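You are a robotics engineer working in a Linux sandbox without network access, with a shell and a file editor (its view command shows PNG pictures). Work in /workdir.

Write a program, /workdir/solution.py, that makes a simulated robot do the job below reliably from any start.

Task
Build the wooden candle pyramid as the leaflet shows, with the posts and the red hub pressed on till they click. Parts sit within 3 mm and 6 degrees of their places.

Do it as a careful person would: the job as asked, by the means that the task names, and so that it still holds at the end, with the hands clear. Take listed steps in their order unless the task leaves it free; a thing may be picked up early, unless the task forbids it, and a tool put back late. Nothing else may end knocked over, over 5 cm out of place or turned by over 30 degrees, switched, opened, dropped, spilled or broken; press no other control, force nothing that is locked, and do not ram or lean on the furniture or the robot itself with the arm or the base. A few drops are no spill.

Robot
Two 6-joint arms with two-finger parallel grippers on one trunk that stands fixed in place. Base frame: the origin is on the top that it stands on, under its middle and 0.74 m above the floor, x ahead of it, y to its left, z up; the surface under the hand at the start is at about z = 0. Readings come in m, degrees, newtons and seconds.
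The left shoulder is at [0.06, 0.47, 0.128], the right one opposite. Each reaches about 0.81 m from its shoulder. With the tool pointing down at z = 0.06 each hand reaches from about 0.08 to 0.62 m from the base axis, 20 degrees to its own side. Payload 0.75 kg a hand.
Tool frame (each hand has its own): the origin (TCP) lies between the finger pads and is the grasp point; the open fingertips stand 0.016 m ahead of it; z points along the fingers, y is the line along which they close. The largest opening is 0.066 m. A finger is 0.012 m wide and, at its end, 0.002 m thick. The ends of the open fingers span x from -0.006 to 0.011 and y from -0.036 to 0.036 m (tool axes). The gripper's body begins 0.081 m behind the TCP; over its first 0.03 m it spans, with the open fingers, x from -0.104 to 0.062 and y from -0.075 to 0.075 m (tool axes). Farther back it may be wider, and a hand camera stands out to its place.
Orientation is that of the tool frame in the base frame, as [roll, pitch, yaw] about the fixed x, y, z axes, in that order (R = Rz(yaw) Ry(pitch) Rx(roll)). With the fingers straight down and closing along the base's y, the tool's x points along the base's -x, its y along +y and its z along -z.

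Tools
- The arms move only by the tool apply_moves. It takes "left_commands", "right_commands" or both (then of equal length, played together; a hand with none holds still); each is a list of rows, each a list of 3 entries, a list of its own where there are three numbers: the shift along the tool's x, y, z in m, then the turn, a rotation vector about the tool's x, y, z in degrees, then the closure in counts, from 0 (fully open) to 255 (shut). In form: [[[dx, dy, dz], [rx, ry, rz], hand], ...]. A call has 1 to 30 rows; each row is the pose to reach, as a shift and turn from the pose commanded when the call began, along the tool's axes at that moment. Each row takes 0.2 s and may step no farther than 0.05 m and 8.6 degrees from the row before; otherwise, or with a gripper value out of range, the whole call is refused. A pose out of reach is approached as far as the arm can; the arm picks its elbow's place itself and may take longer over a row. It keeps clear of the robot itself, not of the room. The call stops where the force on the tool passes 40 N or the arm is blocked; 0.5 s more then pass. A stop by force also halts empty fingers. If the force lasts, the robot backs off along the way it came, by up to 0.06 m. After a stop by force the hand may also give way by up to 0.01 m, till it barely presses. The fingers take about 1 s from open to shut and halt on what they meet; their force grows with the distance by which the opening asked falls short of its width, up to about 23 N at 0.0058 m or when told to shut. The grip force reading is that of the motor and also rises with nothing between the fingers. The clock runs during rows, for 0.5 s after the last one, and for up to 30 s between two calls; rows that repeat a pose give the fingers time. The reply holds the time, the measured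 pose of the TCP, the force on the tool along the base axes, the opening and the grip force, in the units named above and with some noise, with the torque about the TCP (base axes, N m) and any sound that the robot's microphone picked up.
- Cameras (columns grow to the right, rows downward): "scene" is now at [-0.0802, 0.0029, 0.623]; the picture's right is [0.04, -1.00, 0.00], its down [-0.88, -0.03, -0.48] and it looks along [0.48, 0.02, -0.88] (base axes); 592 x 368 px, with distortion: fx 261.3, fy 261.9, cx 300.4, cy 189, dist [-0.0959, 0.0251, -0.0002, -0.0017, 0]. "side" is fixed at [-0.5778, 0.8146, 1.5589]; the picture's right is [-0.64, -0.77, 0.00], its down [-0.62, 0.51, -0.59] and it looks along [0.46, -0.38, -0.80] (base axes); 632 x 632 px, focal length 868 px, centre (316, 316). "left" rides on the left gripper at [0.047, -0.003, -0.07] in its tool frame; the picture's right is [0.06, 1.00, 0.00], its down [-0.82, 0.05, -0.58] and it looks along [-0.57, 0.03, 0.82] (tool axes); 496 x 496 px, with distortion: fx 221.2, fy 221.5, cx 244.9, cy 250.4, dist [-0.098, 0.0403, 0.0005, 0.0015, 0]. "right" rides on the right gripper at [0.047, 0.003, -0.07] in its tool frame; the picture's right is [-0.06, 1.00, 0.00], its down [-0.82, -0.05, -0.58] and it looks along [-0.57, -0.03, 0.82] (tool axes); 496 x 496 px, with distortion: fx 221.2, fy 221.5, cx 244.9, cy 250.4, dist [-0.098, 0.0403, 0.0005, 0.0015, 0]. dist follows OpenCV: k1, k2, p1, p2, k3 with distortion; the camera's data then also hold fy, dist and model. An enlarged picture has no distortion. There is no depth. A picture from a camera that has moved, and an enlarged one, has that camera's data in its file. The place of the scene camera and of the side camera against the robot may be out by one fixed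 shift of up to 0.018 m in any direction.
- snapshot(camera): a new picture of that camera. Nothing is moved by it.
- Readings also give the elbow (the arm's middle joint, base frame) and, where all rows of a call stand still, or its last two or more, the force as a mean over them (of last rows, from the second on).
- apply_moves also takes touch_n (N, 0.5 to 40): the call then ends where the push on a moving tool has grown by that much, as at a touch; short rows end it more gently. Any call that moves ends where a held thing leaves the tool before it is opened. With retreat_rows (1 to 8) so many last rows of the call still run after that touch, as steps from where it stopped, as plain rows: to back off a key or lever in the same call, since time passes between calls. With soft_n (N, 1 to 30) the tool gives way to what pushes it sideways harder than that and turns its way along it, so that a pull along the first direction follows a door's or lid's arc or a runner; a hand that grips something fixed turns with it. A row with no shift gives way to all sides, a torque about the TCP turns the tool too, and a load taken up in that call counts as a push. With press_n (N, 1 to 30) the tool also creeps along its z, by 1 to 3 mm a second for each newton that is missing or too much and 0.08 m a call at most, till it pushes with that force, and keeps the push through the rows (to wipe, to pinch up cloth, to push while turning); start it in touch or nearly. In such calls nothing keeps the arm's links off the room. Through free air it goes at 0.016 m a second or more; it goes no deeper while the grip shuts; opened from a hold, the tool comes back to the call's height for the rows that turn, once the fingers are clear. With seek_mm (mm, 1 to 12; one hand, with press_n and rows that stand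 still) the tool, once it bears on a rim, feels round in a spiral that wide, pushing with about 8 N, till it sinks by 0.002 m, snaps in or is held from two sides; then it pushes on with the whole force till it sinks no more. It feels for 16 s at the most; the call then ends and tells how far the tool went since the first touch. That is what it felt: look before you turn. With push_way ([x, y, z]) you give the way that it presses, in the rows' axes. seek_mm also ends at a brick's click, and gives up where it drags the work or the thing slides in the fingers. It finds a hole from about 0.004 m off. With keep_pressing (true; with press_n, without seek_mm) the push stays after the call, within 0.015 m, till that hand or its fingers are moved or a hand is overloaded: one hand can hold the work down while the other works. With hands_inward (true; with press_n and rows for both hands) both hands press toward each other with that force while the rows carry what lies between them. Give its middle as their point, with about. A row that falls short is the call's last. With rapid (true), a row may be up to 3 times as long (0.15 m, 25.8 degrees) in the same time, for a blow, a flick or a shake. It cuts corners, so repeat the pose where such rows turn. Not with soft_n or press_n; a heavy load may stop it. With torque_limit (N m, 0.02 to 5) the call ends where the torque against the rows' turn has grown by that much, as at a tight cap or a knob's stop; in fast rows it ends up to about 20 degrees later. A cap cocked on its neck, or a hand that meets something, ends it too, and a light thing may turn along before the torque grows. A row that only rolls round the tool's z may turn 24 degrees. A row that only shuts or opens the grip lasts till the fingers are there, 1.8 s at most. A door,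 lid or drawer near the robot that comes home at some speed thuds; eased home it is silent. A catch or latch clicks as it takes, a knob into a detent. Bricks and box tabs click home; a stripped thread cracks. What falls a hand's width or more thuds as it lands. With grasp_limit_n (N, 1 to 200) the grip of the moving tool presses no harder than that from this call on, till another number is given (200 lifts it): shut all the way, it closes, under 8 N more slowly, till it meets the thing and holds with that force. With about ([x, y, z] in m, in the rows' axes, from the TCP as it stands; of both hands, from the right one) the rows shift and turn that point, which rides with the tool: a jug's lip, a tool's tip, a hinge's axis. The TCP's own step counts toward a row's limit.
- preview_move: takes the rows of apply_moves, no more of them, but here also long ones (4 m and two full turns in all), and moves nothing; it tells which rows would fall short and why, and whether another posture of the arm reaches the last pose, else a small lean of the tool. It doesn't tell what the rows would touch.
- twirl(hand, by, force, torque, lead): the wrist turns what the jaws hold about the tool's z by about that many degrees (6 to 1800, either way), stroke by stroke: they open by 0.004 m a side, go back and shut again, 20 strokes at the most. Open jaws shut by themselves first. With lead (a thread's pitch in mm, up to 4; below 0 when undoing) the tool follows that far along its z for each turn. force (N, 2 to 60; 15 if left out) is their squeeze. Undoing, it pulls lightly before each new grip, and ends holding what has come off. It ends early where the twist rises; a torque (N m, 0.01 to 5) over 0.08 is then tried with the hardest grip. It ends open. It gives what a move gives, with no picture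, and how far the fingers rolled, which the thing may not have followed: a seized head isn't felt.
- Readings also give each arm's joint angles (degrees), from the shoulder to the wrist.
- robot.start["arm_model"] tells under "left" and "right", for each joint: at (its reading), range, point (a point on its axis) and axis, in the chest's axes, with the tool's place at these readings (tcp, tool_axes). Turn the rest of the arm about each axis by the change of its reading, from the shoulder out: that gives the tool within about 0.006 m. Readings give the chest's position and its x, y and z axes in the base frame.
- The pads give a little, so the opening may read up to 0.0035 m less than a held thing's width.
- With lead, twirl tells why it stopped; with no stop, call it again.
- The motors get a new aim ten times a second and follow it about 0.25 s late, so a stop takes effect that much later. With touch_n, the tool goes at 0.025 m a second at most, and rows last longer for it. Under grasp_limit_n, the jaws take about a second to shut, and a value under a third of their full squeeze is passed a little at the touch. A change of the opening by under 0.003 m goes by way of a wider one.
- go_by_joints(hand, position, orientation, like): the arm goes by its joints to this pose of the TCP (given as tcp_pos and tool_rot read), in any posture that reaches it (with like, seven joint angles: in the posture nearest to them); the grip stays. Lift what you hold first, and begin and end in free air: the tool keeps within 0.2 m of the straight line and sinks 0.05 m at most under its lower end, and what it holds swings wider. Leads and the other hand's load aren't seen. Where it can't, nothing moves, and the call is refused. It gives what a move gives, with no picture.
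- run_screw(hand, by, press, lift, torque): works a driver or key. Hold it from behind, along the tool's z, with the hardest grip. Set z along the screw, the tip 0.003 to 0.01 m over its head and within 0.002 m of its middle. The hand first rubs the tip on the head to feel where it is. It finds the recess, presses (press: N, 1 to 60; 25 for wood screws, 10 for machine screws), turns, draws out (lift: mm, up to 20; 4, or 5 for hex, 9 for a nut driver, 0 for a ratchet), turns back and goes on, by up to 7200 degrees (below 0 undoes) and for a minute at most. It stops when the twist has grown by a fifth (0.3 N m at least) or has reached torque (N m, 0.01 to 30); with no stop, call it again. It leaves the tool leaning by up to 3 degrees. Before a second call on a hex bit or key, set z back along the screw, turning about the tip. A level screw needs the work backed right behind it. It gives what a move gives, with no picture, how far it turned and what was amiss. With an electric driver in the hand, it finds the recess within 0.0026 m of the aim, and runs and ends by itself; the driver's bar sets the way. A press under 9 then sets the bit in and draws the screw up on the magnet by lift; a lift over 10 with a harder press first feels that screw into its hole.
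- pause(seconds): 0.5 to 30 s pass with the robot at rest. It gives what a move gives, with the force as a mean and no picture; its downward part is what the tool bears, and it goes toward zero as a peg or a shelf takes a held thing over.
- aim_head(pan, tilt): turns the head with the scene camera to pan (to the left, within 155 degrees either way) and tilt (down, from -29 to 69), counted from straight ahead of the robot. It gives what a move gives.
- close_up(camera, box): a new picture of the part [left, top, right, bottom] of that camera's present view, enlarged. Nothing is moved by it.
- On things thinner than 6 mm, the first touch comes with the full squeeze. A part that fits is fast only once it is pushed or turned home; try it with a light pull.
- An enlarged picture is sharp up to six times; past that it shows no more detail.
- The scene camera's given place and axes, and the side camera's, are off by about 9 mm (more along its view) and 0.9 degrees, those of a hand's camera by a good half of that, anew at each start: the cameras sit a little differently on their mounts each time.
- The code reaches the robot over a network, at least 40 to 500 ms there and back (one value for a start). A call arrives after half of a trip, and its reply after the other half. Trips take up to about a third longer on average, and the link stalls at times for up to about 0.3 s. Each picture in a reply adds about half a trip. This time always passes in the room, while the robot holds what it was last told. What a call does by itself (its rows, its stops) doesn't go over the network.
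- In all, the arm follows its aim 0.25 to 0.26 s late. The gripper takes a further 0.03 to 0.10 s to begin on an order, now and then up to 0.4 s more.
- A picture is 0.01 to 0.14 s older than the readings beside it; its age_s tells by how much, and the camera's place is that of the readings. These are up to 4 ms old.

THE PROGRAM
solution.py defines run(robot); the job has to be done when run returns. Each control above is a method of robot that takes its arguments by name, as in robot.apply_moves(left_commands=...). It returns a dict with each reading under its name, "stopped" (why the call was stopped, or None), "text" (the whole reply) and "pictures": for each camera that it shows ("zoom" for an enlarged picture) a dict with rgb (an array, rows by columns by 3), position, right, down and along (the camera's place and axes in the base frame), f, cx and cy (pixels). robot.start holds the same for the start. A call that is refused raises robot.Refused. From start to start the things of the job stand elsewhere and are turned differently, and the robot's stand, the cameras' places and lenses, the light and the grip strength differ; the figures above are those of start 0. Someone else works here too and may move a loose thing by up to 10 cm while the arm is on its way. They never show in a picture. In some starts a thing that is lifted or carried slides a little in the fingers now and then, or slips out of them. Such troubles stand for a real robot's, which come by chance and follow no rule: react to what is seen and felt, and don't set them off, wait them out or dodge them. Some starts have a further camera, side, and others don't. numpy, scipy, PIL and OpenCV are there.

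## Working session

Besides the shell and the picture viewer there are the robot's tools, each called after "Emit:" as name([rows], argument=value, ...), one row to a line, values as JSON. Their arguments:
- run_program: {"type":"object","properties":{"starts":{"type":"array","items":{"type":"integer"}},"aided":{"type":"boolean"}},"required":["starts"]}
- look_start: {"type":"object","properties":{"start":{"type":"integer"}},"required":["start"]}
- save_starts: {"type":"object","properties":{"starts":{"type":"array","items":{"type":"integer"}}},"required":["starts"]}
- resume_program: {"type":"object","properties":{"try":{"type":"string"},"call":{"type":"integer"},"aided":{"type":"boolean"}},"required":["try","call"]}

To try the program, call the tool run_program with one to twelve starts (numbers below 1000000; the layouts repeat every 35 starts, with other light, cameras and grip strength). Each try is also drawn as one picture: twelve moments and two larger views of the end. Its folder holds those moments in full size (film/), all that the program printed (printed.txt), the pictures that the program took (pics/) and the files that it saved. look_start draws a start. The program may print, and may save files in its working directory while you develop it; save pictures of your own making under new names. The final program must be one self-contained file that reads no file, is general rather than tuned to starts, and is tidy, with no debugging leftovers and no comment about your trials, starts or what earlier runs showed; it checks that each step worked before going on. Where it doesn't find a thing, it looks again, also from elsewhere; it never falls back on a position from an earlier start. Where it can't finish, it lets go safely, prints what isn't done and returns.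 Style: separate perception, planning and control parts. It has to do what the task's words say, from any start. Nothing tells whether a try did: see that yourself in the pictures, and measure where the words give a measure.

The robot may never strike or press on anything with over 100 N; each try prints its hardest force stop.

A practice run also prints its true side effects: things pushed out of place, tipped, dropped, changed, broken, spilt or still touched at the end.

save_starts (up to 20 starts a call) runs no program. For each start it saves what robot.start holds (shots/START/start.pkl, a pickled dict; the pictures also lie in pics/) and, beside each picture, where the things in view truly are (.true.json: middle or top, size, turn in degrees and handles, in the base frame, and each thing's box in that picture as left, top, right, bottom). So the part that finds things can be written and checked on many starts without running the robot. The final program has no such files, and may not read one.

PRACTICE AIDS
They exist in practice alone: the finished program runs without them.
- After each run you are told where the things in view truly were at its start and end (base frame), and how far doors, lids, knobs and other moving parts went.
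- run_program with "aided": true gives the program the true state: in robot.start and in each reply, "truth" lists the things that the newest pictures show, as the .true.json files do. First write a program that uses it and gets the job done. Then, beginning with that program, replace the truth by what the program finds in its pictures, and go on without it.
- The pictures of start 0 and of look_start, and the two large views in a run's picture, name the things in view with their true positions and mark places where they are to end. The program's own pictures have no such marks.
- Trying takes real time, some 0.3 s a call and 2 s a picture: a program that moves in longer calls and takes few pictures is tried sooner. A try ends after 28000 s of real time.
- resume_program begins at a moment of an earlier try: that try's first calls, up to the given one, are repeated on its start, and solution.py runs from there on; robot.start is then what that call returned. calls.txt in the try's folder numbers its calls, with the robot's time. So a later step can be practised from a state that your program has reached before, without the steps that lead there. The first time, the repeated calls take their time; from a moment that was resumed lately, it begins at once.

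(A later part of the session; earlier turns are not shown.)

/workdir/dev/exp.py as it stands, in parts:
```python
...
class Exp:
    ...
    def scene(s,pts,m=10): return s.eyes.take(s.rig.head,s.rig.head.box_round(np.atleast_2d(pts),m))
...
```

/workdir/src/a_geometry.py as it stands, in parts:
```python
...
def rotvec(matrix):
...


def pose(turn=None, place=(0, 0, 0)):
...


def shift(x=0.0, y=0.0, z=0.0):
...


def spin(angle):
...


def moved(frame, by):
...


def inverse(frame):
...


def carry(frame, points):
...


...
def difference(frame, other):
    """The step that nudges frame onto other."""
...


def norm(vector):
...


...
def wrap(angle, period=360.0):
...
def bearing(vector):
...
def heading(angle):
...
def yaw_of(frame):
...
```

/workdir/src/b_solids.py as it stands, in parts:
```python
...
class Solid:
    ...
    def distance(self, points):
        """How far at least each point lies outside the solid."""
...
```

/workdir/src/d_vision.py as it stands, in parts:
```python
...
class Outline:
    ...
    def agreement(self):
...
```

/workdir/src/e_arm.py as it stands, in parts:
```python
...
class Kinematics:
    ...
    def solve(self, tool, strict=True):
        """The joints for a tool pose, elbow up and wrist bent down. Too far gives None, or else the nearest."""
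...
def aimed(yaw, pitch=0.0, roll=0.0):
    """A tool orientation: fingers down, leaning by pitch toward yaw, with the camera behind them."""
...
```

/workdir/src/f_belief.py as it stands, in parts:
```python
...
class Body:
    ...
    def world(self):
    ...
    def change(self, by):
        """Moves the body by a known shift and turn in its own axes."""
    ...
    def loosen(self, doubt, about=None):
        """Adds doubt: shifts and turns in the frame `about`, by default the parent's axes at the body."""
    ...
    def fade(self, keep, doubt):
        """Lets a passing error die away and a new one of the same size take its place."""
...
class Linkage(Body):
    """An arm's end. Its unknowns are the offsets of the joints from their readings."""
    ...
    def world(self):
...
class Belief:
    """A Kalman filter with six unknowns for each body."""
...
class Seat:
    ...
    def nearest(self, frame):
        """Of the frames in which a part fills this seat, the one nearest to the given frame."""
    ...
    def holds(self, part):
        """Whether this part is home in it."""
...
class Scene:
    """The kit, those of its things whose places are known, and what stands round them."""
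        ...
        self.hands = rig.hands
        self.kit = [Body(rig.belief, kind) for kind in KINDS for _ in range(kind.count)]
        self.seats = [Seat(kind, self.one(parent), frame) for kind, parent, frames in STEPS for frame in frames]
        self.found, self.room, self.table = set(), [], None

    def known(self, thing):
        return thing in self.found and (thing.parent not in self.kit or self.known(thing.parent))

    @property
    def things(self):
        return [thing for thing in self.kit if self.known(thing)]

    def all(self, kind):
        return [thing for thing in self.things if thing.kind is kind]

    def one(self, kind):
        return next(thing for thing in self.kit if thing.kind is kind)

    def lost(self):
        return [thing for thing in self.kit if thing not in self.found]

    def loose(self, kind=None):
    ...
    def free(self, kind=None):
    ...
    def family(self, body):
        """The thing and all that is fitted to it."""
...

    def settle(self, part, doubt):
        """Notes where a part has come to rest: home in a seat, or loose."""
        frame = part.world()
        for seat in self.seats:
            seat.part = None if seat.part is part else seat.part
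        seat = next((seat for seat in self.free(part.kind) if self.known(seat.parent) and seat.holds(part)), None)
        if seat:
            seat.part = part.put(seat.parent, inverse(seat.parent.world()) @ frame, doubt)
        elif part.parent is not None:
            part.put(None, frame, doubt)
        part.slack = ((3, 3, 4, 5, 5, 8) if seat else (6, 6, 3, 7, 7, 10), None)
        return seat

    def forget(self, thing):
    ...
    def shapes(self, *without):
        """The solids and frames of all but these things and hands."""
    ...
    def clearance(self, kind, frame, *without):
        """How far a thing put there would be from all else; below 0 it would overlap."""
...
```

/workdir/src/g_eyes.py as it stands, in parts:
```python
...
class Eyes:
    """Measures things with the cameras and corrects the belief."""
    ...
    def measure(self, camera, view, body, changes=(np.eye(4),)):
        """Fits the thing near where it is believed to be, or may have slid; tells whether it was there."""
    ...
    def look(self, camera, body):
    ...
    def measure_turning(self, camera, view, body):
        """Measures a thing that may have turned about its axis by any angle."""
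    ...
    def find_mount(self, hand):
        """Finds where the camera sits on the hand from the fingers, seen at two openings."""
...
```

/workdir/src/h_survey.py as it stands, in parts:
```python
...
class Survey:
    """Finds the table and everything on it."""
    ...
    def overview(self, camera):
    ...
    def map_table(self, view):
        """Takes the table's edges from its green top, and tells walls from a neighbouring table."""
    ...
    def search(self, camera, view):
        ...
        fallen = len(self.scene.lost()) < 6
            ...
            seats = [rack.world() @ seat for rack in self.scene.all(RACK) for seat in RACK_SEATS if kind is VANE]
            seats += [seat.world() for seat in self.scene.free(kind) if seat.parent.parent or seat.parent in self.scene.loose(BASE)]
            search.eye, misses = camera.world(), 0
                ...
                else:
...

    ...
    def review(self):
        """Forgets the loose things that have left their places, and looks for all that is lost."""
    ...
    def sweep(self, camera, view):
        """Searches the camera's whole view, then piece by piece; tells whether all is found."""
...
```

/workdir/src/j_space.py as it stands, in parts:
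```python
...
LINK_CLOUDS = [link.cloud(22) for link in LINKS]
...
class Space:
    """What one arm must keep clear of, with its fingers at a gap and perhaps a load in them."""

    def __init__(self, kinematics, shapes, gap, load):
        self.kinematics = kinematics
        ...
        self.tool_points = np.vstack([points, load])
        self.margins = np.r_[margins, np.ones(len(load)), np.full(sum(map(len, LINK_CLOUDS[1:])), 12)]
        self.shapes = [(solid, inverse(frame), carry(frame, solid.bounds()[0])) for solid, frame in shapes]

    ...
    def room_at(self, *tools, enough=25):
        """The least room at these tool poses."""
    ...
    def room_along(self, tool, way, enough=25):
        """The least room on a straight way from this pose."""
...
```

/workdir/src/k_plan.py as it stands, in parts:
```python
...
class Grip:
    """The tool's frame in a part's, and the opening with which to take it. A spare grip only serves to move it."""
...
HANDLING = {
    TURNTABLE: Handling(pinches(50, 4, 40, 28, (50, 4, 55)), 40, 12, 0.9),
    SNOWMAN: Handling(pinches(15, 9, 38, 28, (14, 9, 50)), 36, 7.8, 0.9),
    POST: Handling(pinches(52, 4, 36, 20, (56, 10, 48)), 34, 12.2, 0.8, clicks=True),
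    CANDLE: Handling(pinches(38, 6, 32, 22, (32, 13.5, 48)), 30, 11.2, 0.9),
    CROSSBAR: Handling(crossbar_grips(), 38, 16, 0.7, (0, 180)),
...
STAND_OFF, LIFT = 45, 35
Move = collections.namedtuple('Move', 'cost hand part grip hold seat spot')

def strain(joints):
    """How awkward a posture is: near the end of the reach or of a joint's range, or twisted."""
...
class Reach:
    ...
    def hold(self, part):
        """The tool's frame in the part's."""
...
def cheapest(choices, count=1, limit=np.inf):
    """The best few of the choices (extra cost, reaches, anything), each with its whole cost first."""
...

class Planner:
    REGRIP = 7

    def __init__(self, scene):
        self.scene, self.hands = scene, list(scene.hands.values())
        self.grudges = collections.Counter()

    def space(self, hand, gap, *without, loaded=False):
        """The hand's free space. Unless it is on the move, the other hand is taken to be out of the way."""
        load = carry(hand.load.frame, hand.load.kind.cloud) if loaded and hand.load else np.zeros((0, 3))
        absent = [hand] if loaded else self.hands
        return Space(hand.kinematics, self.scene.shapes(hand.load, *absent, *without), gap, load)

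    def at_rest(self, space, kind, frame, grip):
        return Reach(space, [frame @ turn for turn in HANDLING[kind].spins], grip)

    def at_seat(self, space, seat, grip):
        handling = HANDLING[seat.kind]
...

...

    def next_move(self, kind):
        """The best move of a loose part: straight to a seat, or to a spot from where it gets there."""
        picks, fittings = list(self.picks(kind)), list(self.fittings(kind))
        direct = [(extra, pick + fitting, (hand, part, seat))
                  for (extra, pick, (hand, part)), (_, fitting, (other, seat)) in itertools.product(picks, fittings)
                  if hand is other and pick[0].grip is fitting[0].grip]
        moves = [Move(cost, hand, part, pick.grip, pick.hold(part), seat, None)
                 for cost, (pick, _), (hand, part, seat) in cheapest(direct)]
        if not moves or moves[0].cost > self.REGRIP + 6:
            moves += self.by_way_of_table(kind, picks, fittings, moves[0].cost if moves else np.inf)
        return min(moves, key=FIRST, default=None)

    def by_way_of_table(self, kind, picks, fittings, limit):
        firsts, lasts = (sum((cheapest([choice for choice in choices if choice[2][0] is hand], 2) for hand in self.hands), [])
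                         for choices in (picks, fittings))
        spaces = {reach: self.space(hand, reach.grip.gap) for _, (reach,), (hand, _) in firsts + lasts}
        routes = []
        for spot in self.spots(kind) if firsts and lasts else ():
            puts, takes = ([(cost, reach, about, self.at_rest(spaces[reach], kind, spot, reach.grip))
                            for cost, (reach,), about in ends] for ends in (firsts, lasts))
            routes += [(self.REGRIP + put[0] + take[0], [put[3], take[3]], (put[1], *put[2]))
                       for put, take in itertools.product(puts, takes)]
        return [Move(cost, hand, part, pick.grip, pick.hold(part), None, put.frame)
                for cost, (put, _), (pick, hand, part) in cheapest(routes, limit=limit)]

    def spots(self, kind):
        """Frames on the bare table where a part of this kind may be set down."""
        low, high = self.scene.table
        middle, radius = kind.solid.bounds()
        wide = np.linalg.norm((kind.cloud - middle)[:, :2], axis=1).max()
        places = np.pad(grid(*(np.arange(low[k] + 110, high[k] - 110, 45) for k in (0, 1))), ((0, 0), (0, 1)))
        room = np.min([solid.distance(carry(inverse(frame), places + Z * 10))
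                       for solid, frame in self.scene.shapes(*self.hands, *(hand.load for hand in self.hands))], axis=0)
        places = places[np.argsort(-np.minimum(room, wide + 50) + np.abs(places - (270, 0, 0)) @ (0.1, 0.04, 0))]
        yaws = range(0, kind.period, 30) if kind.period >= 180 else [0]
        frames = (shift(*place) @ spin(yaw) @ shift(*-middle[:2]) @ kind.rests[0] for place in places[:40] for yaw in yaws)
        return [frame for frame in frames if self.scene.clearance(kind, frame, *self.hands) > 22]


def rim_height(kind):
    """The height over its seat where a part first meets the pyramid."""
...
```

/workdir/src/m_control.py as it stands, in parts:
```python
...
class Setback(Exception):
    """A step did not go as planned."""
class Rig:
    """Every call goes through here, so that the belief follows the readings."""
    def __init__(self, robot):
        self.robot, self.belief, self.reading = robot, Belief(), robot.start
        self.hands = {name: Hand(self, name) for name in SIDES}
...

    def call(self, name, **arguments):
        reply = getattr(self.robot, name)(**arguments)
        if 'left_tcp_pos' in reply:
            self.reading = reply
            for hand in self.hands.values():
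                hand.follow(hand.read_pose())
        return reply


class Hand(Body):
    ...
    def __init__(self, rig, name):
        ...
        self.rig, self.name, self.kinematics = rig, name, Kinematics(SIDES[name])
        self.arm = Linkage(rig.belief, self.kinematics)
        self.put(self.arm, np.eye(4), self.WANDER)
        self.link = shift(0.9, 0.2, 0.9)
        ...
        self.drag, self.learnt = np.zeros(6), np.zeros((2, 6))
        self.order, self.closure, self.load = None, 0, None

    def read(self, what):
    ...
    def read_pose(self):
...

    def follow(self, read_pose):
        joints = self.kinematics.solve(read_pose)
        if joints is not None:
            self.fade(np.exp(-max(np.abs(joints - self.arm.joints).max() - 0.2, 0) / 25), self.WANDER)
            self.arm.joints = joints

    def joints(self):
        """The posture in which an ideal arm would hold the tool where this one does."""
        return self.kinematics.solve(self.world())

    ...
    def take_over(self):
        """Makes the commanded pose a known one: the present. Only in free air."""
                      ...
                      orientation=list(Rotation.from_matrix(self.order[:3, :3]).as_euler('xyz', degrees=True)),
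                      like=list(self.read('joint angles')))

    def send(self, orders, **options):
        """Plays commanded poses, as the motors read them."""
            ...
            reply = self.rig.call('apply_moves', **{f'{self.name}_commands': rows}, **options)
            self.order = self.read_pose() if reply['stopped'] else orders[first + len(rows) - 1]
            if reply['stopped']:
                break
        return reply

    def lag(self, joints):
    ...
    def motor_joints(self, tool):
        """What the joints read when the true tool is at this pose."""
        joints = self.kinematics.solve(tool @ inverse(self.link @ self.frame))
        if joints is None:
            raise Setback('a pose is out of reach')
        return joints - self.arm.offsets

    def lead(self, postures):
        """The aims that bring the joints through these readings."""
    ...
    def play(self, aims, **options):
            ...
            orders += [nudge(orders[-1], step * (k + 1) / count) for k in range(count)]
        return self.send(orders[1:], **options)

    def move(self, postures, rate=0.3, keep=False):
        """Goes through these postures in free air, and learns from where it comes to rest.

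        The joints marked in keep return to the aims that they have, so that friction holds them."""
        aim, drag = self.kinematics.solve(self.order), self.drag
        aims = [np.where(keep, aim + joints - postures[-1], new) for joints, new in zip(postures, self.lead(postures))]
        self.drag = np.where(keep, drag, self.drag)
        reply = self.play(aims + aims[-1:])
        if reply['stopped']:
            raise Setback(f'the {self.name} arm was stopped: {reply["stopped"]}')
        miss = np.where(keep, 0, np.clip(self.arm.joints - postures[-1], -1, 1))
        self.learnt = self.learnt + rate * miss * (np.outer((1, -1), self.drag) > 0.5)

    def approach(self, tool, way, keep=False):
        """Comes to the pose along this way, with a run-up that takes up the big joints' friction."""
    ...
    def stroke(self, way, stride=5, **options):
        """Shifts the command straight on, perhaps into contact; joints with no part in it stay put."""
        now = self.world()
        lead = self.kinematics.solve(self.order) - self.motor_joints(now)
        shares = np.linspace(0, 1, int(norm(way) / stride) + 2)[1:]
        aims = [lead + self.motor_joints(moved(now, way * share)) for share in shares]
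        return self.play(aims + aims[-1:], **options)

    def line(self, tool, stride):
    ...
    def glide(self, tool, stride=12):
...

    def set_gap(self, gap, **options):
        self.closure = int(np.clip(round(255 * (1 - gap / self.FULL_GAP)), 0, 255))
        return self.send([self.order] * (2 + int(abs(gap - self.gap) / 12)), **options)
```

```bash
cd /workdir; python - <<'E'
def sub(path, old, new, count=1):
    s=open(path).read(); assert s.count(old)>=1, (path, old); open(path,'w').write(s.replace(old,new,count))
p='src/f_belief.py'
sub(p,'''    def settle(self, part, doubt):''','''    def pyramid(self):
        return [member for base in self.all(BASE) for member in self.family(base)]

    def settle(self, part, doubt):''')
sub(p,"if self.known(seat.parent) and seat.holds(part)), None)","if seat.parent in self.pyramid() and seat.holds(part)), None)")
sub('src/h_survey.py',"if seat.parent.parent or seat.parent in self.scene.loose(BASE)]","if seat.parent in self.scene.pyramid()]")

p='src/j_space.py'
sub(p,"def __init__(self, kinematics, shapes, gap, load):","def __init__(self, kinematics, shapes, gap, load, leeway):")
sub(p,"np.full(sum(map(len, LINK_CLOUDS[1:])), 12)]","np.full(sum(map(len, LINK_CLOUDS[1:])), 12)] - leeway")

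p='src/k_plan.py'
s=open(p).read()
a=s.index('class Planner:'); b=s.index('    def at_rest')
s=s[:a]+'''class Planner:
    REGRIP = 7

    def __init__(self, scene):
        self.scene, self.hands = scene, list(scene.hands.values())
        self.grudges = collections.Counter()

    def space(self, hand, gap, *without, leeway=0):
        """The free space of the bare hand, with the other hand taken to be out of the way."""
        return Space(hand.kinematics, self.scene.shapes(hand.load, *self.hands, *without), gap, np.zeros((0, 3)), leeway)

    def roadway(self, hand):
        """The free space of the hand as it is now, load and all."""
        load = carry(hand.load.frame, hand.load.kind.cloud) if hand.load else np.zeros((0, 3))
        return Space(hand.kinematics, self.scene.shapes(hand.load, hand), hand.gap, load, 0)

'''+s[b:]
a=s.index('    def next_move'); b=s.index('    def spots')
s=s[:a]+'''    def next_move(self, kind):
        """The best move of a loose part: straight to a seat, or to a spot from where it gets there."""
        picks, fittings = list(self.picks(kind)), list(self.fittings(kind))
        direct = [(extra, pick + fitting, (hand, part))
                  for (extra, pick, (hand, part)), (_, fitting, (other, _)) in itertools.product(picks, fittings)
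                  if hand is other and pick[0].grip is fitting[0].grip]
        moves = [Move(cost, hand, part, pick.grip, pick.hold(part), None) for cost, (pick, _), (hand, part) in cheapest(direct)]
        if not moves or moves[0].cost > self.REGRIP + 6:
            firsts = [(cost, pick.grip, hand, (part, pick)) for cost, (pick,), (hand, part) in self.best_of_each(picks)]
            moves += [Move(cost, hand, part, pick.grip, pick.hold(part), put.frame) for cost, (put, _), (hand, (part, pick))
                      in cheapest(self.handovers(kind, firsts, fittings), limit=moves[0].cost if moves else np.inf)]
        return min(moves, key=FIRST, default=None)

    def best_of_each(self, choices):
        return [best for hand in self.hands for best in cheapest([choice for choice in choices if choice[2][0] is hand], 2)]

    def handovers(self, kind, firsts, fittings):
        """The choices of setting a part down by one of the first grips, and taking it anew by one that fits it."""
        lasts = [(cost, fitting.grip, hand, None) for cost, (fitting,), (hand, _) in self.best_of_each(fittings)]
        spaces = {(hand, grip): self.space(hand, grip.gap) for _, grip, hand, _ in firsts + lasts}
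        for spot in self.spots(kind) if firsts and lasts else ():
            puts, takes = ([(cost, self.at_rest(spaces[hand, grip], kind, spot, grip), (hand, about))
                            for cost, grip, hand, about in ends] for ends in (firsts, lasts))
            for (first, put, about), (last, take, _) in itertools.product(puts, takes):
                yield self.REGRIP + first + last, [put, take], about

    def held_grip(self, hand):
        """The grip by which the hand really holds its load."""
        return Grip(0, inverse(hand.load.frame), max(HANDLING[hand.load.kind].parting, hand.gap + 9))

    def seat_for(self, hand):
        """A seat that the load can be brought to as it is held, and its frame there; else None."""
        kind, grip = hand.load.kind, self.held_grip(hand)
        space = self.space(hand, grip.gap, leeway=2)
        choices = [(0, [self.at_seat(space, seat, grip)], seat) for seat in self.scene.free(kind) if is_steady(kind, grip)]
        return next(((seat, reach.frame) for _, (reach,), seat in cheapest(choices)), None)

    def spot_for(self, hand, planned=None):
        """A frame on the table in which to set the load down as it is held; else None."""
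        kind, grip = hand.load.kind, self.held_grip(hand)
        space = self.space(hand, grip.gap, leeway=2)
        options = (lambda: [(0, [self.at_rest(space, kind, planned, grip)], None)] if planned is not None else [],
                   lambda: self.handovers(kind, [(0, grip, hand, None)], list(self.fittings(kind))),
                   lambda: [(0, [self.at_rest(space, kind, spot, grip)], None) for spot in self.spots(kind)])
        return next((reaches[0].frame for choices in options for _, reaches, _ in cheapest(choices())), None)

    def swing(self, hand, tool, kind):
        """How much nearer to the arm that has the next part a swing of the rotor brings a free seat, and its poses."""
        rotor, space = shift(*self.scene.one(TURNTABLE).world()[:3, 3]), None
        suppliers = [min(self.hands, key=lambda other: norm(other.kinematics.shoulder - part.world()[:3, 3]))
                     for part in self.scene.loose(kind)] or [hand]
        facing = bearing(max(self.hands, key=suppliers.count).kinematics.shoulder - rotor[:3, 3])
        bearings = np.array([yaw_of(seat.world()) - facing for seat in self.scene.free(kind)])
        best = (0, [])
        for step in (-5, 5) if len(bearings) else ():
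            tools = []
            for angle in range(step, 25 * step, step):
                tools.append(rotor @ spin(angle) @ inverse(rotor) @ tool)
                back = tools[-1] @ shift(z=-STAND_OFF)
                space = space or self.space(hand, HANDLING[kind].parting, *self.scene.family(self.scene.one(TURNTABLE)))
                awkward = max(strain(hand.kinematics.solve(end)) for end in (tools[-1], back))
                if awkward > 3.5 or space.room_at(tools[-1], back, enough=3) < 3:
                    break
                gain = np.subtract(*(max(np.abs(wrap(bearings + turn)).min(), 20) for turn in (0, angle))) - 8 * awkward
                best = max(best, (gain, tools[:]), key=FIRST)
        return best

    def cranking(self, kind):
        """The best move that only turns the rotor, by a part already fitted to it."""
        moves = []
        for hand, seat in itertools.product(self.hands, self.scene.seats):
            if seat.kind is kind and seat.part and seat.parent is not self.scene.one(BASE):
                space = self.space(hand, HANDLING[kind].parting, seat.part)
                grips = [Grip(grip.cost, grip.frame, HANDLING[kind].parting) for grip in HANDLING[kind].grips if not grip.spare]
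                for cost, (reach,), _ in cheapest([(grip.cost, [self.at_seat(space, seat, grip)], None) for grip in grips]):
                    gain = self.swing(hand, reach.frame @ reach.grip.frame, kind)[0]
                    moves += [Move(cost - gain / 10, hand, seat.part, reach.grip, reach.hold(seat.part), None)] * int(gain > 0)
        return min(moves, key=FIRST, default=None)

    def outlook(self, hand, point, turn):
        """A pose well above everything from which the hand's camera sees the point, turned off the arm's heading."""
        yaw, space = bearing(point - hand.kinematics.shoulder) + turn, self.roadway(hand)
        for height, back, pitch in itertools.product((195, 250), (110, 160, 210), (15, 30) if turn else (35, 15)):
            tool = pose(aimed(yaw, pitch), point * (1, 1, 0) - heading(yaw) * back + Z * height)
            if strain(hand.kinematics.solve(tool)) < 3 and space.room_at(tool) >= 25:
                return tool
        return None

'''+s[b:]
s=s.replace("'cost hand part grip hold seat spot'","'cost hand part grip hold spot'")
s=s.replace("self.scene.clearance(kind, frame, *self.hands) > 22]","self.scene.clearance(kind, frame, *absent) > 22]")
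s=s.replace('''        room = np.min([solid.distance(carry(inverse(frame), places + Z * 10))
                       for solid, frame in self.scene.shapes(*self.hands, *(hand.load for hand in self.hands))], axis=0)
''','''        absent = self.hands + [hand.load for hand in self.hands]
        room = np.min([solid.distance(carry(inverse(frame), places + Z * 10)) for solid, frame in self.scene.shapes(*absent)], 0)
''')
s+='''

def is_steady(kind, grip):
    """Whether this grip is near enough to one that is meant for fitting the part."""
    handling = HANDLING[kind]
    steps = [difference(turn @ usual.frame, grip.frame) for usual in handling.grips if not usual.spare for turn in handling.spins]
    return abs(grip.frame[2, 1]) < 0.14 and any(norm(step[:3]) < 20 and norm(step[3:]) < 25 for step in steps)


def squarings(kind, hold):
    """The rolls by which a part may square itself between the closing fingers."""
    askew = wrap(bearing(hold[1:3, 1]), 90)
    if kind is not VANE or abs(askew) < 8:
        return [np.eye(4)]
    return [shift(z=5.1) @ pose(rot(X * roll)) @ shift(z=-5.1) for roll in (0, askew, askew - 90 * np.sign(askew))]
'''
open(p,'w').write(s)

p='src/m_control.py'
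sub(p,'''        reply = getattr(self.robot, name)(**arguments)
''','''        try:
            reply = getattr(self.robot, name)(**arguments)
        except self.robot.Refused as refusal:
            raise Setback(f'{name} was refused: {refusal}') from refusal
        self.clicks += any(sound in reply['text'] for sound in ('heard: snap', 'heard: click'))
''')
sub(p,"self.robot, self.belief, self.reading = robot, Belief(), robot.start","self.robot, self.belief, self.reading, self.clicks = robot, Belief(), robot.start, 0")
sub(p,'''        joints = self.kinematics.solve(read_pose)
        if joints is not None:
            self.fade(np.exp(-max(np.abs(joints - self.arm.joints).max() - 0.2, 0) / 25), self.WANDER)
            self.arm.joints = joints
''','''        joints = self.kinematics.solve(read_pose, False)
        self.fade(np.exp(-max(np.abs(joints - self.arm.joints).max() - 0.2, 0) / 25), self.WANDER)
        self.arm.joints = joints
''')
sub(p,"return self.kinematics.solve(self.world())","return self.kinematics.solve(self.world(), False)")
sub(p,'''            self.order = self.read_pose() if reply['stopped'] else orders[first + len(rows) - 1]
            if reply['stopped']:
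                break
        return reply
''','''            self.order = orders[first + len(rows) - 1]
            if reply['stopped']:
                self.order, self.adrift = self.read_pose(), True
                raise Setback(f'the {self.name} arm was stopped: {reply["stopped"]}')
''')
sub(p,'''        reply = self.play(aims + aims[-1:])
        if reply['stopped']:
            raise Setback(f'the {self.name} arm was stopped: {reply["stopped"]}')
''','''        self.play(aims + aims[-1:])
''')
sub(p,"return self.send(orders[1:], **options)","self.send(orders[1:], **options)")
sub(p,"return self.play(aims + aims[-1:], **options)","self.play(aims + aims[-1:], **options)")
sub(p,"self.order, self.closure, self.load = None, 0, None","self.order, self.adrift, self.closure, self.load = self.read_pose(), True, 0, None")
sub(p,'''                      like=list(self.read('joint angles')))
''','''                      like=list(self.read('joint angles')))
        self.adrift = False
''')
sub(p,'''        joints = self.kinematics.solve(tool @ inverse(self.link @ self.frame))
        if joints is None:
            raise Setback('a pose is out of reach')
        return joints - self.arm.offsets
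''','''        return self.kinematics.solve(tool @ inverse(self.link @ self.frame), False) - self.arm.offsets
''')
sub(p,"aim, drag = self.kinematics.solve(self.order), self.drag","aim, drag = self.kinematics.solve(self.order, False), self.drag")
sub(p,"lead = self.kinematics.solve(self.order) - self.motor_joints(now)","lead = self.kinematics.solve(self.order, False) - self.motor_joints(now)")
sub(p,'''        self.closure = int(np.clip(round(255 * (1 - gap / self.FULL_GAP)), 0, 255))
        return self.send([self.order] * (2 + int(abs(gap - self.gap) / 12)), **options)
''','''        closure = int(np.clip(round(255 * (1 - gap / self.FULL_GAP)), 0, 255))
        if closure != self.closure:
            self.closure = closure
            self.send([self.order] * (2 + int(abs(gap - self.gap) / 12)))

    def relax(self):
        """Takes the push off the tool."""
        self.play(self.lead([self.arm.joints]) * 2)
''')
sub(p,"def set_gap(self, gap, **options):","def set_gap(self, gap):")
s=open(p).read(); s=s.replace(', **options)',')'); open(p,'w').write(s)
E
cat > src/n_skills.py <<'E'


# ======================================================================================
# Control: the skills. Each checks its outcome and raises a Setback if it is not as planned.
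# ======================================================================================

class Worker:
    # Doubts about a part in the hand, as shifts and turns of the tool.
    GRASPED, CARRIED, SLID = (1.2, 1, 1.2, 2, 3, 2), (0.3, 0.1, 0.3, 0.2, 0.6, 0.2), (3, 1, 3, 3, 7, 3)
    LET_GO = (1.5, 1.5, 3, 3, 3, 3)
    SIDEWAYS_JOINTS = np.array([1, 0, 0, 1, 0, 1], bool)

    def __init__(self, rig, scene, eyes, planner):
        self.rig, self.scene, self.eyes, self.planner = rig, scene, eyes, planner

    # ---- Getting about

    def travel(self, hand, joints, margin=14):
        route = self.planner.roadway(hand).route(hand.joints(), joints, margin)
        if route is None:
            raise Setback(f'the {hand.name} arm has no free way')
        hand.travel(route)
        if hand.load:
            hand.load.loosen(self.CARRIED, np.eye(4))

    def go(self, hand, tool, margin=14):
        self.travel(hand, hand.kinematics.solve(tool, False), margin)

    def park(self, *hands):
        for hand in hands:
            if np.abs(hand.joints() - hand.parking).max() > 8:
                self.travel(hand, hand.parking)

    def back_off(self, hand):
        """After a setback: finds out whether the load is still there, and draws back into free air."""
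        if hand.load:
            hand.relax()
            if hand.gap < 3:
                self.scene.forget(hand.load)
                hand.load = None
            elif any(seat.holds(hand.load) for seat in self.scene.free()):
                self.let_go(hand)
        if self.planner.roadway(hand).room(hand.joints()) < 8:
            hand.stroke(Z * (rim_height(hand.load.kind) + 25) if hand.load else -STAND_OFF * hand.world()[:3, 2], 8)
        if hand.adrift:
            hand.take_over()

    # ---- Taking a part

    def reach_for(self, move):
        """Brings the open fingers round the part, looking at it twice on the way."""
        hand, part = move.hand, move.part
        planned = part.world() @ move.hold
        hand.set_gap(min(move.grip.gap, hand.opening))
        self.go(hand, planned @ shift(z=-STAND_OFF))
        hand.set_gap(move.grip.gap)
        if not self.eyes.look(hand.camera, part):
            self.scene.forget(part)
            raise Setback(f'the {part.kind.name} is not where it was')
        tool = part.world() @ move.hold
        if self.planner.space(hand, move.grip.gap, part, leeway=2).room_along(tool, -STAND_OFF * tool[:3, 2], 0) < 0:
            raise Setback(f'there is no room to take the {part.kind.name} this way')
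        if norm(difference(planned, tool)) > 8:
            self.go(hand, tool @ shift(z=-STAND_OFF))
        hand.approach(tool @ shift(z=-18), 14 * tool[:3, 2])
        self.eyes.look(hand.camera, part)
        hand.stroke((part.world() @ move.hold)[:3, 3] - hand.world()[:3, 3])

    def pick(self, move):
        hand, part = move.hand, move.part
        self.reach_for(move)
        hand.set_gap(0)
        if hand.gap < 3:
            self.scene.forget(part)
            hand.set_gap(move.grip.gap)
            raise Setback(f'the fingers missed the {part.kind.name}')
        hand.load = part.put(hand, inverse(hand.world()) @ part.world(), self.GRASPED, np.eye(4))
        part.slack = (self.SLID, np.eye(4))
        hand.glide(moved(hand.world(), Z * LIFT), 8)
        self.check_load(hand, self.eyes.frame(hand.camera, [part]), squarings(part.kind, move.hold))

    def check_load(self, hand, view, changes=(np.eye(4),)):
        if hand.gap < 3 or not self.eyes.measure(hand.camera, view, hand.load, changes):
            raise Setback(f'the {hand.load.kind.name} is not in the hand as it should be')

    # ---- Fitting it

    def watch(self, hand, seat, turning=False):
        """Measures the load and what it is to go onto in one picture."""
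        beside = [thing for thing in self.scene.pyramid() if seat.kind is CROSSBAR and thing.kind in (TURNTABLE, POST)]
        view = self.eyes.frame(hand.camera, [hand.load, seat.parent, *beside])
        self.check_load(hand, view)
        turning = turning and seat.kind in (SNOWMAN, VANE)
        if not (self.eyes.measure_turning if turning else self.eyes.measure)(hand.camera, view, seat.parent):
            raise Setback(f'the {seat.parent.kind.name} is not where it was')
        for thing in beside:
            self.eyes.measure(hand.camera, view, thing)

    def miss(self, hand, seat, offset=0 * Z):
        """How the load lies against its seat: shifts and turns, along and across the arm and up."""
        part, axes = hand.load.world(), rot(Z * hand.arm.joints[0])
        goal = moved(seat.nearest(part), offset)
        return np.r_[(part[:3, 3] - goal[:3, 3]) @ axes, rotvec(part @ inverse(goal)) @ axes]

    def line_up(self, hand, seat, offset, run_up):
        """Approaches the place just over the seat again and again, till the load is in line."""
        aim, keep = HANDLING[seat.kind].aim, False
        for attempt in range(10):
            hand.approach(moved(seat.nearest(hand.load.world()), offset) @ inverse(hand.load.frame), -run_up * Z, keep)
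            if attempt == 0:
                self.watch(hand, seat)
            along, across, up, roll, pitch, yaw = np.abs(self.miss(hand, seat, offset))
            sideways = across < aim and roll < 1.5 and yaw < (0.5 if seat.kind is CROSSBAR else 1.5)
            if sideways and along < 1.2 * aim and pitch < 1.5 and up < 3:
                break
            keep = self.SIDEWAYS_JOINTS & sideways

    def enter(self, hand, seat, rim, offset=0 * Z, run_up=14):
        """Lowers the load past the rim. Where it bears on the rim, it tries again, later a little to the side."""
        for attempt in range(7):
            aside = heading(100 * attempt) * 0.8 * (attempt > 2)
            self.line_up(hand, seat, offset + aside + Z * (rim + 4.5), run_up)
            hand.stroke(-Z * (self.miss(hand, seat)[2] - rim + 6))
            if self.miss(hand, seat)[2] < rim - 2.5:
                return
            hand.load.loosen(self.CARRIED, np.eye(4))
            if seat.kind in (SNOWMAN, VANE):
                hand.relax()
                hand.stroke(Z * (run_up + 4))
                self.watch(hand, seat, True)
        raise Setback(f'the {seat.kind.name} would not go in')

    def press_home(self, hand, seat):
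        clicks = self.rig.clicks
        try:
            hand.stroke(-Z * (self.miss(hand, seat)[2] + 2))
            for _ in range(10 if HANDLING[seat.kind].clicks else 3):
                if self.rig.clicks > clicks or not HANDLING[seat.kind].clicks and self.miss(hand, seat)[2] < 1:
                    break
                hand.stroke(-3 * Z)
        finally:
            seat.clicked = self.rig.clicks > clicks

    def fit(self, hand, seat, frame):
        kind, height = seat.kind, rim_height(seat.kind)
        self.go(hand, moved(frame, Z * (height + 27)) @ inverse(hand.load.frame))
        self.watch(hand, seat, True)
        if norm(difference(frame, seat.nearest(frame))) > 15:
            raise Setback(f'the seat for the {kind.name} has moved')
        if kind is CROSSBAR:
            tip = carry(self.scene.one(TURNTABLE).world(), Z * SHAFT_TOP)
            self.enter(hand, seat, height, (tip - seat.world()[:3, 3]) * (1, 1, 0))
            hand.glide(moved(seat.nearest(frame), Z * 28) @ inverse(hand.load.frame), 6)
        self.enter(hand, seat, HANDLING[kind].rim, run_up=10 if kind is CROSSBAR else 14)
        self.press_home(hand, seat)
        if not seat.clicked:
            self.watch(hand, seat)
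        if not seat.clicked and not seat.holds(hand.load):
            raise Setback(f'the {kind.name} did not go home')
        self.let_go(hand, seat)

    def set_down(self, hand, frame):
        part = hand.load
        self.go(hand, moved(frame, Z * LIFT) @ inverse(part.frame))
        self.check_load(hand, self.eyes.frame(hand.camera, [part]))
        hand.approach(moved(frame, Z * 10) @ inverse(part.frame), -14 * Z)
        hand.stroke(-Z * (carry(part.world(), part.kind.cloud)[:, 2].min() + 2.5), 4)
        self.let_go(hand)

    # ---- Letting go

    def let_go(self, hand, seat=None):
        """Opens the fingers, draws back and looks where the part has stayed."""
        part, gap = hand.load, self.planner.held_grip(hand).gap
        hand.relax()
        part.put(None, seat.nearest(part.world()) if seat else part.world(), self.LET_GO)
        seat, hand.load = self.scene.settle(part, self.LET_GO), None
        hand.set_gap(gap)
        self.withdraw(hand, part, seat is not None and part.kind is VANE)

    def crank(self, move):
        self.reach_for(move)
        self.withdraw(move.hand, move.part, True)

    def withdraw(self, hand, part, cranking):
        """Draws the open fingers off the part. Cranking, they first swing the rotor round by it."""
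        tools = self.planner.swing(hand, moved(hand.world(), Z), part.kind)[1] if cranking else []
        if tools:
            rotor, before = self.scene.one(TURNTABLE), hand.world()
            hand.move([hand.motor_joints(tool) for tool in tools], 0.15)
            rotor.change(spin(rotvec(hand.world() @ inverse(before))[2]))
        hand.glide(hand.world() @ shift(z=-STAND_OFF), 10)
        on_rotor = part.parent is not None and part.kind in (SNOWMAN, VANE)
        view = self.eyes.frame(hand.camera, [part] + [part.parent] * on_rotor)
        if on_rotor:
            self.eyes.measure_turning(hand.camera, view, part.parent)
        if not self.eyes.measure(hand.camera, view, part):
            self.scene.forget(part)
            raise Setback(f'the {part.kind.name} did not stay where it was put')
        self.scene.settle(part, (0.5, 0.5, 0.5, 1, 1, 1))
E
cat > src/o_job.py <<'E'


# ======================================================================================
# The job
# ======================================================================================

class Job:
    """Works through the leaflet, always from what is known now, and looks again after every setback."""

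    MOST_MOVES, MOST_SETBACKS, TILT = 80, 30, 63

    def __init__(self, robot):
        self.rig = Rig(robot)
        self.scene = Scene(self.rig)
        self.eyes, self.planner = Eyes(self.rig, self.scene), Planner(self.scene)
        self.survey = Survey(self.rig, self.scene, self.eyes)
        self.worker = Worker(self.rig, self.scene, self.eyes, self.planner)
        self.hands = list(self.rig.hands.values())
        self.move, self.fumbles = None, 0

    def prepare(self):
        """Clears the view, finds everything, and brings the hands' cameras and the head's into agreement."""
        for hand in self.hands:
            hand.take_over()
            hand.travel([hand.parking])
        self.rig.call('aim_head', pan=0, tilt=self.TILT)
        view = self.survey.overview(self.rig.head)
        self.survey.map_table(view)
        self.survey.sweep(self.rig.head, view)
        base = self.scene.one(BASE)
        for hand in self.hands:
            self.eyes.find_mount(hand)
            for turn in (45, 0, -45):
                tool = self.planner.outlook(hand, base.world()[:3, 3], turn)
                if tool is not None:
                    self.worker.go(hand, tool, 25)
                    self.eyes.look(hand.camera, base)
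            self.worker.park(hand)
        self.survey.map_table(self.survey.overview(self.rig.head))

    def find_lost(self):
        """Looks with the head, straight ahead and to both sides, and then with the hands."""
        self.worker.park(*self.hands)
        for pan in (0, 35, -35):
            self.rig.call('aim_head', pan=pan, tilt=self.TILT)
            if self.survey.sweep(self.rig.head, self.survey.overview(self.rig.head)):
                break
        self.rig.call('aim_head', pan=0, tilt=self.TILT)

    def take_next(self, kind):
        self.survey.review()
        if self.scene.lost():
            self.find_lost()
        self.move = self.planner.next_move(kind) or self.planner.cranking(kind)
        if self.move is None:
            raise Setback(f'no {kind.name} can be brought to its place')
        self.worker.park(*(hand for hand in self.hands if hand is not self.move.hand))
        self.fumbles = 0
        if self.move.part.parent is None:
            self.worker.pick(self.move)
        else:
            self.worker.crank(self.move)

    def put_load(self, hand, kind):
        place = self.planner.seat_for(hand) if hand.load.kind is kind and self.fumbles < 3 else None
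        if place:
            return self.worker.fit(hand, *place)
        spot = self.planner.spot_for(hand, self.move.spot)
        if spot is None:
            raise Setback(f'there is no place to put the {hand.load.kind.name}')
        return self.worker.set_down(hand, spot)

    def advance(self):
        kind = self.scene.free()[0].kind
        loaded = [hand for hand in self.hands if hand.load]
        if loaded:
            self.put_load(loaded[0], kind)
        else:
            self.take_next(kind)

    def run(self):
        self.prepare()
        setbacks, upset = 0, False
        for _ in range(self.MOST_MOVES):
            try:
                for hand in self.hands if upset else ():
                    self.worker.back_off(hand)
                upset = False
                if not self.scene.free():
                    break
                self.advance()
            except Setback as setback:
                print(f'Setback: {setback}.')
                setbacks, upset, self.fumbles = setbacks + 1, True, self.fumbles + 1
                if self.move:
                    self.planner.grudges[self.move.hand, self.move.grip] += 1.5
                if setbacks > self.MOST_SETBACKS:
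                    break
        self.worker.park(*self.hands)
        missing = collections.Counter(seat.kind.name for seat in self.scene.free())
        print('Not done: ' + ', '.join(f'{count} x {name}' for name, count in missing.items()) if missing else 'The pyramid is built.')


def run(robot):
    Job(robot).run()
E
python - <<'E'
def sub(path, old, new, count=1):
    s=open(path).read(); assert s.count(old)>=1, (path, old); open(path,'w').write(s.replace(old,new,count))
p='/workdir/src/m_control.py'
sub(p,'''        self.arm = Linkage(rig.belief, self.kinematics)
''','''        self.parking = np.array([-8.0 * SIDES[name], -8, 72, 0, 100, 0])
        self.arm = Linkage(rig.belief, self.kinematics)
''')
sub(p,'''    def follow(self, read_pose):''','''    @property
    def opening(self):
        """The gap that was last asked for."""
        return self.FULL_GAP * (1 - self.closure / 255)

    def follow(self, read_pose):''')
E
grep -n "options" src/m_control.py; sed -n 60,110p src/m_control.py
```

```text
        return pose(Rotation.from_euler('xyz', self.read('tool_rot'), degrees=True).as_matrix(), 1000 * self.read('tcp_pos'))

    @property
    def gap(self):
        return round(1000 * float(self.read('finger_gap')), 1)

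    @property
    def opening(self):
        """The gap that was last asked for."""
        return self.FULL_GAP * (1 - self.closure / 255)

    def follow(self, read_pose):
        joints = self.kinematics.solve(read_pose, False)
        self.fade(np.exp(-max(np.abs(joints - self.arm.joints).max() - 0.2, 0) / 25), self.WANDER)
        self.arm.joints = joints

    def joints(self):
        """The posture in which an ideal arm would hold the tool where this one does."""
        return self.kinematics.solve(self.world(), False)

    def shapes(self):
        tool = self.world()
        frames = self.kinematics.frames(self.arm.joints + self.arm.offsets)
        return [(make_fingers(round(2 * self.gap) / 2), tool), (PALM, tool), *zip(LINKS, frames)]

    def take_over(self):
        """Makes the commanded pose a known one: the present. Only in free air."""
        self.order = self.kinematics.forward(self.arm.joints - self.lag(self.arm.joints))
        self.rig.call('go_by_joints', hand=self.name, position=list(self.order[:3, 3] / 1000),
                      orientation=list(Rotation.from_matrix(self.order[:3, :3]).as_euler('xyz', degrees=True)),
                      like=list(self.read('joint angles')))
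        self.adrift = False

    def send(self, orders):
        """Plays commanded poses, as the motors read them."""
        for first in range(0, len(orders), 30):
            steps = [difference(self.order, order) for order in orders[first:first + 30]]
            rows = [[list(step[:3] / 1000), list(step[3:]), self.closure] for step in steps]
            reply = self.rig.call('apply_moves', **{f'{self.name}_commands': rows})
            self.order = orders[first + len(rows) - 1]
            if reply['stopped']:
                self.order, self.adrift = self.read_pose(), True
                raise Setback(f'the {self.name} arm was stopped: {reply["stopped"]}')

    def lag(self, joints):
        """How far from its aim each joint rests, through sag and the friction of its last motion."""
        lever = norm((carry(self.kinematics.forward(joints), -110 * Z) - self.kinematics.shoulder)[:2]) / 1000
        sag, friction = np.array([(0, 2.2 * lever, 0.47, 0, 0.1, 0), (0.12, 0.2 + 1.25 * lever, 0.52, 0.16, 0.16, 0.17)])
        return sag - friction * self.drag + (self.learnt * (1 + np.outer((1, -1), self.drag)) / 2).sum(0)

    def motor_joints(self, tool):
```

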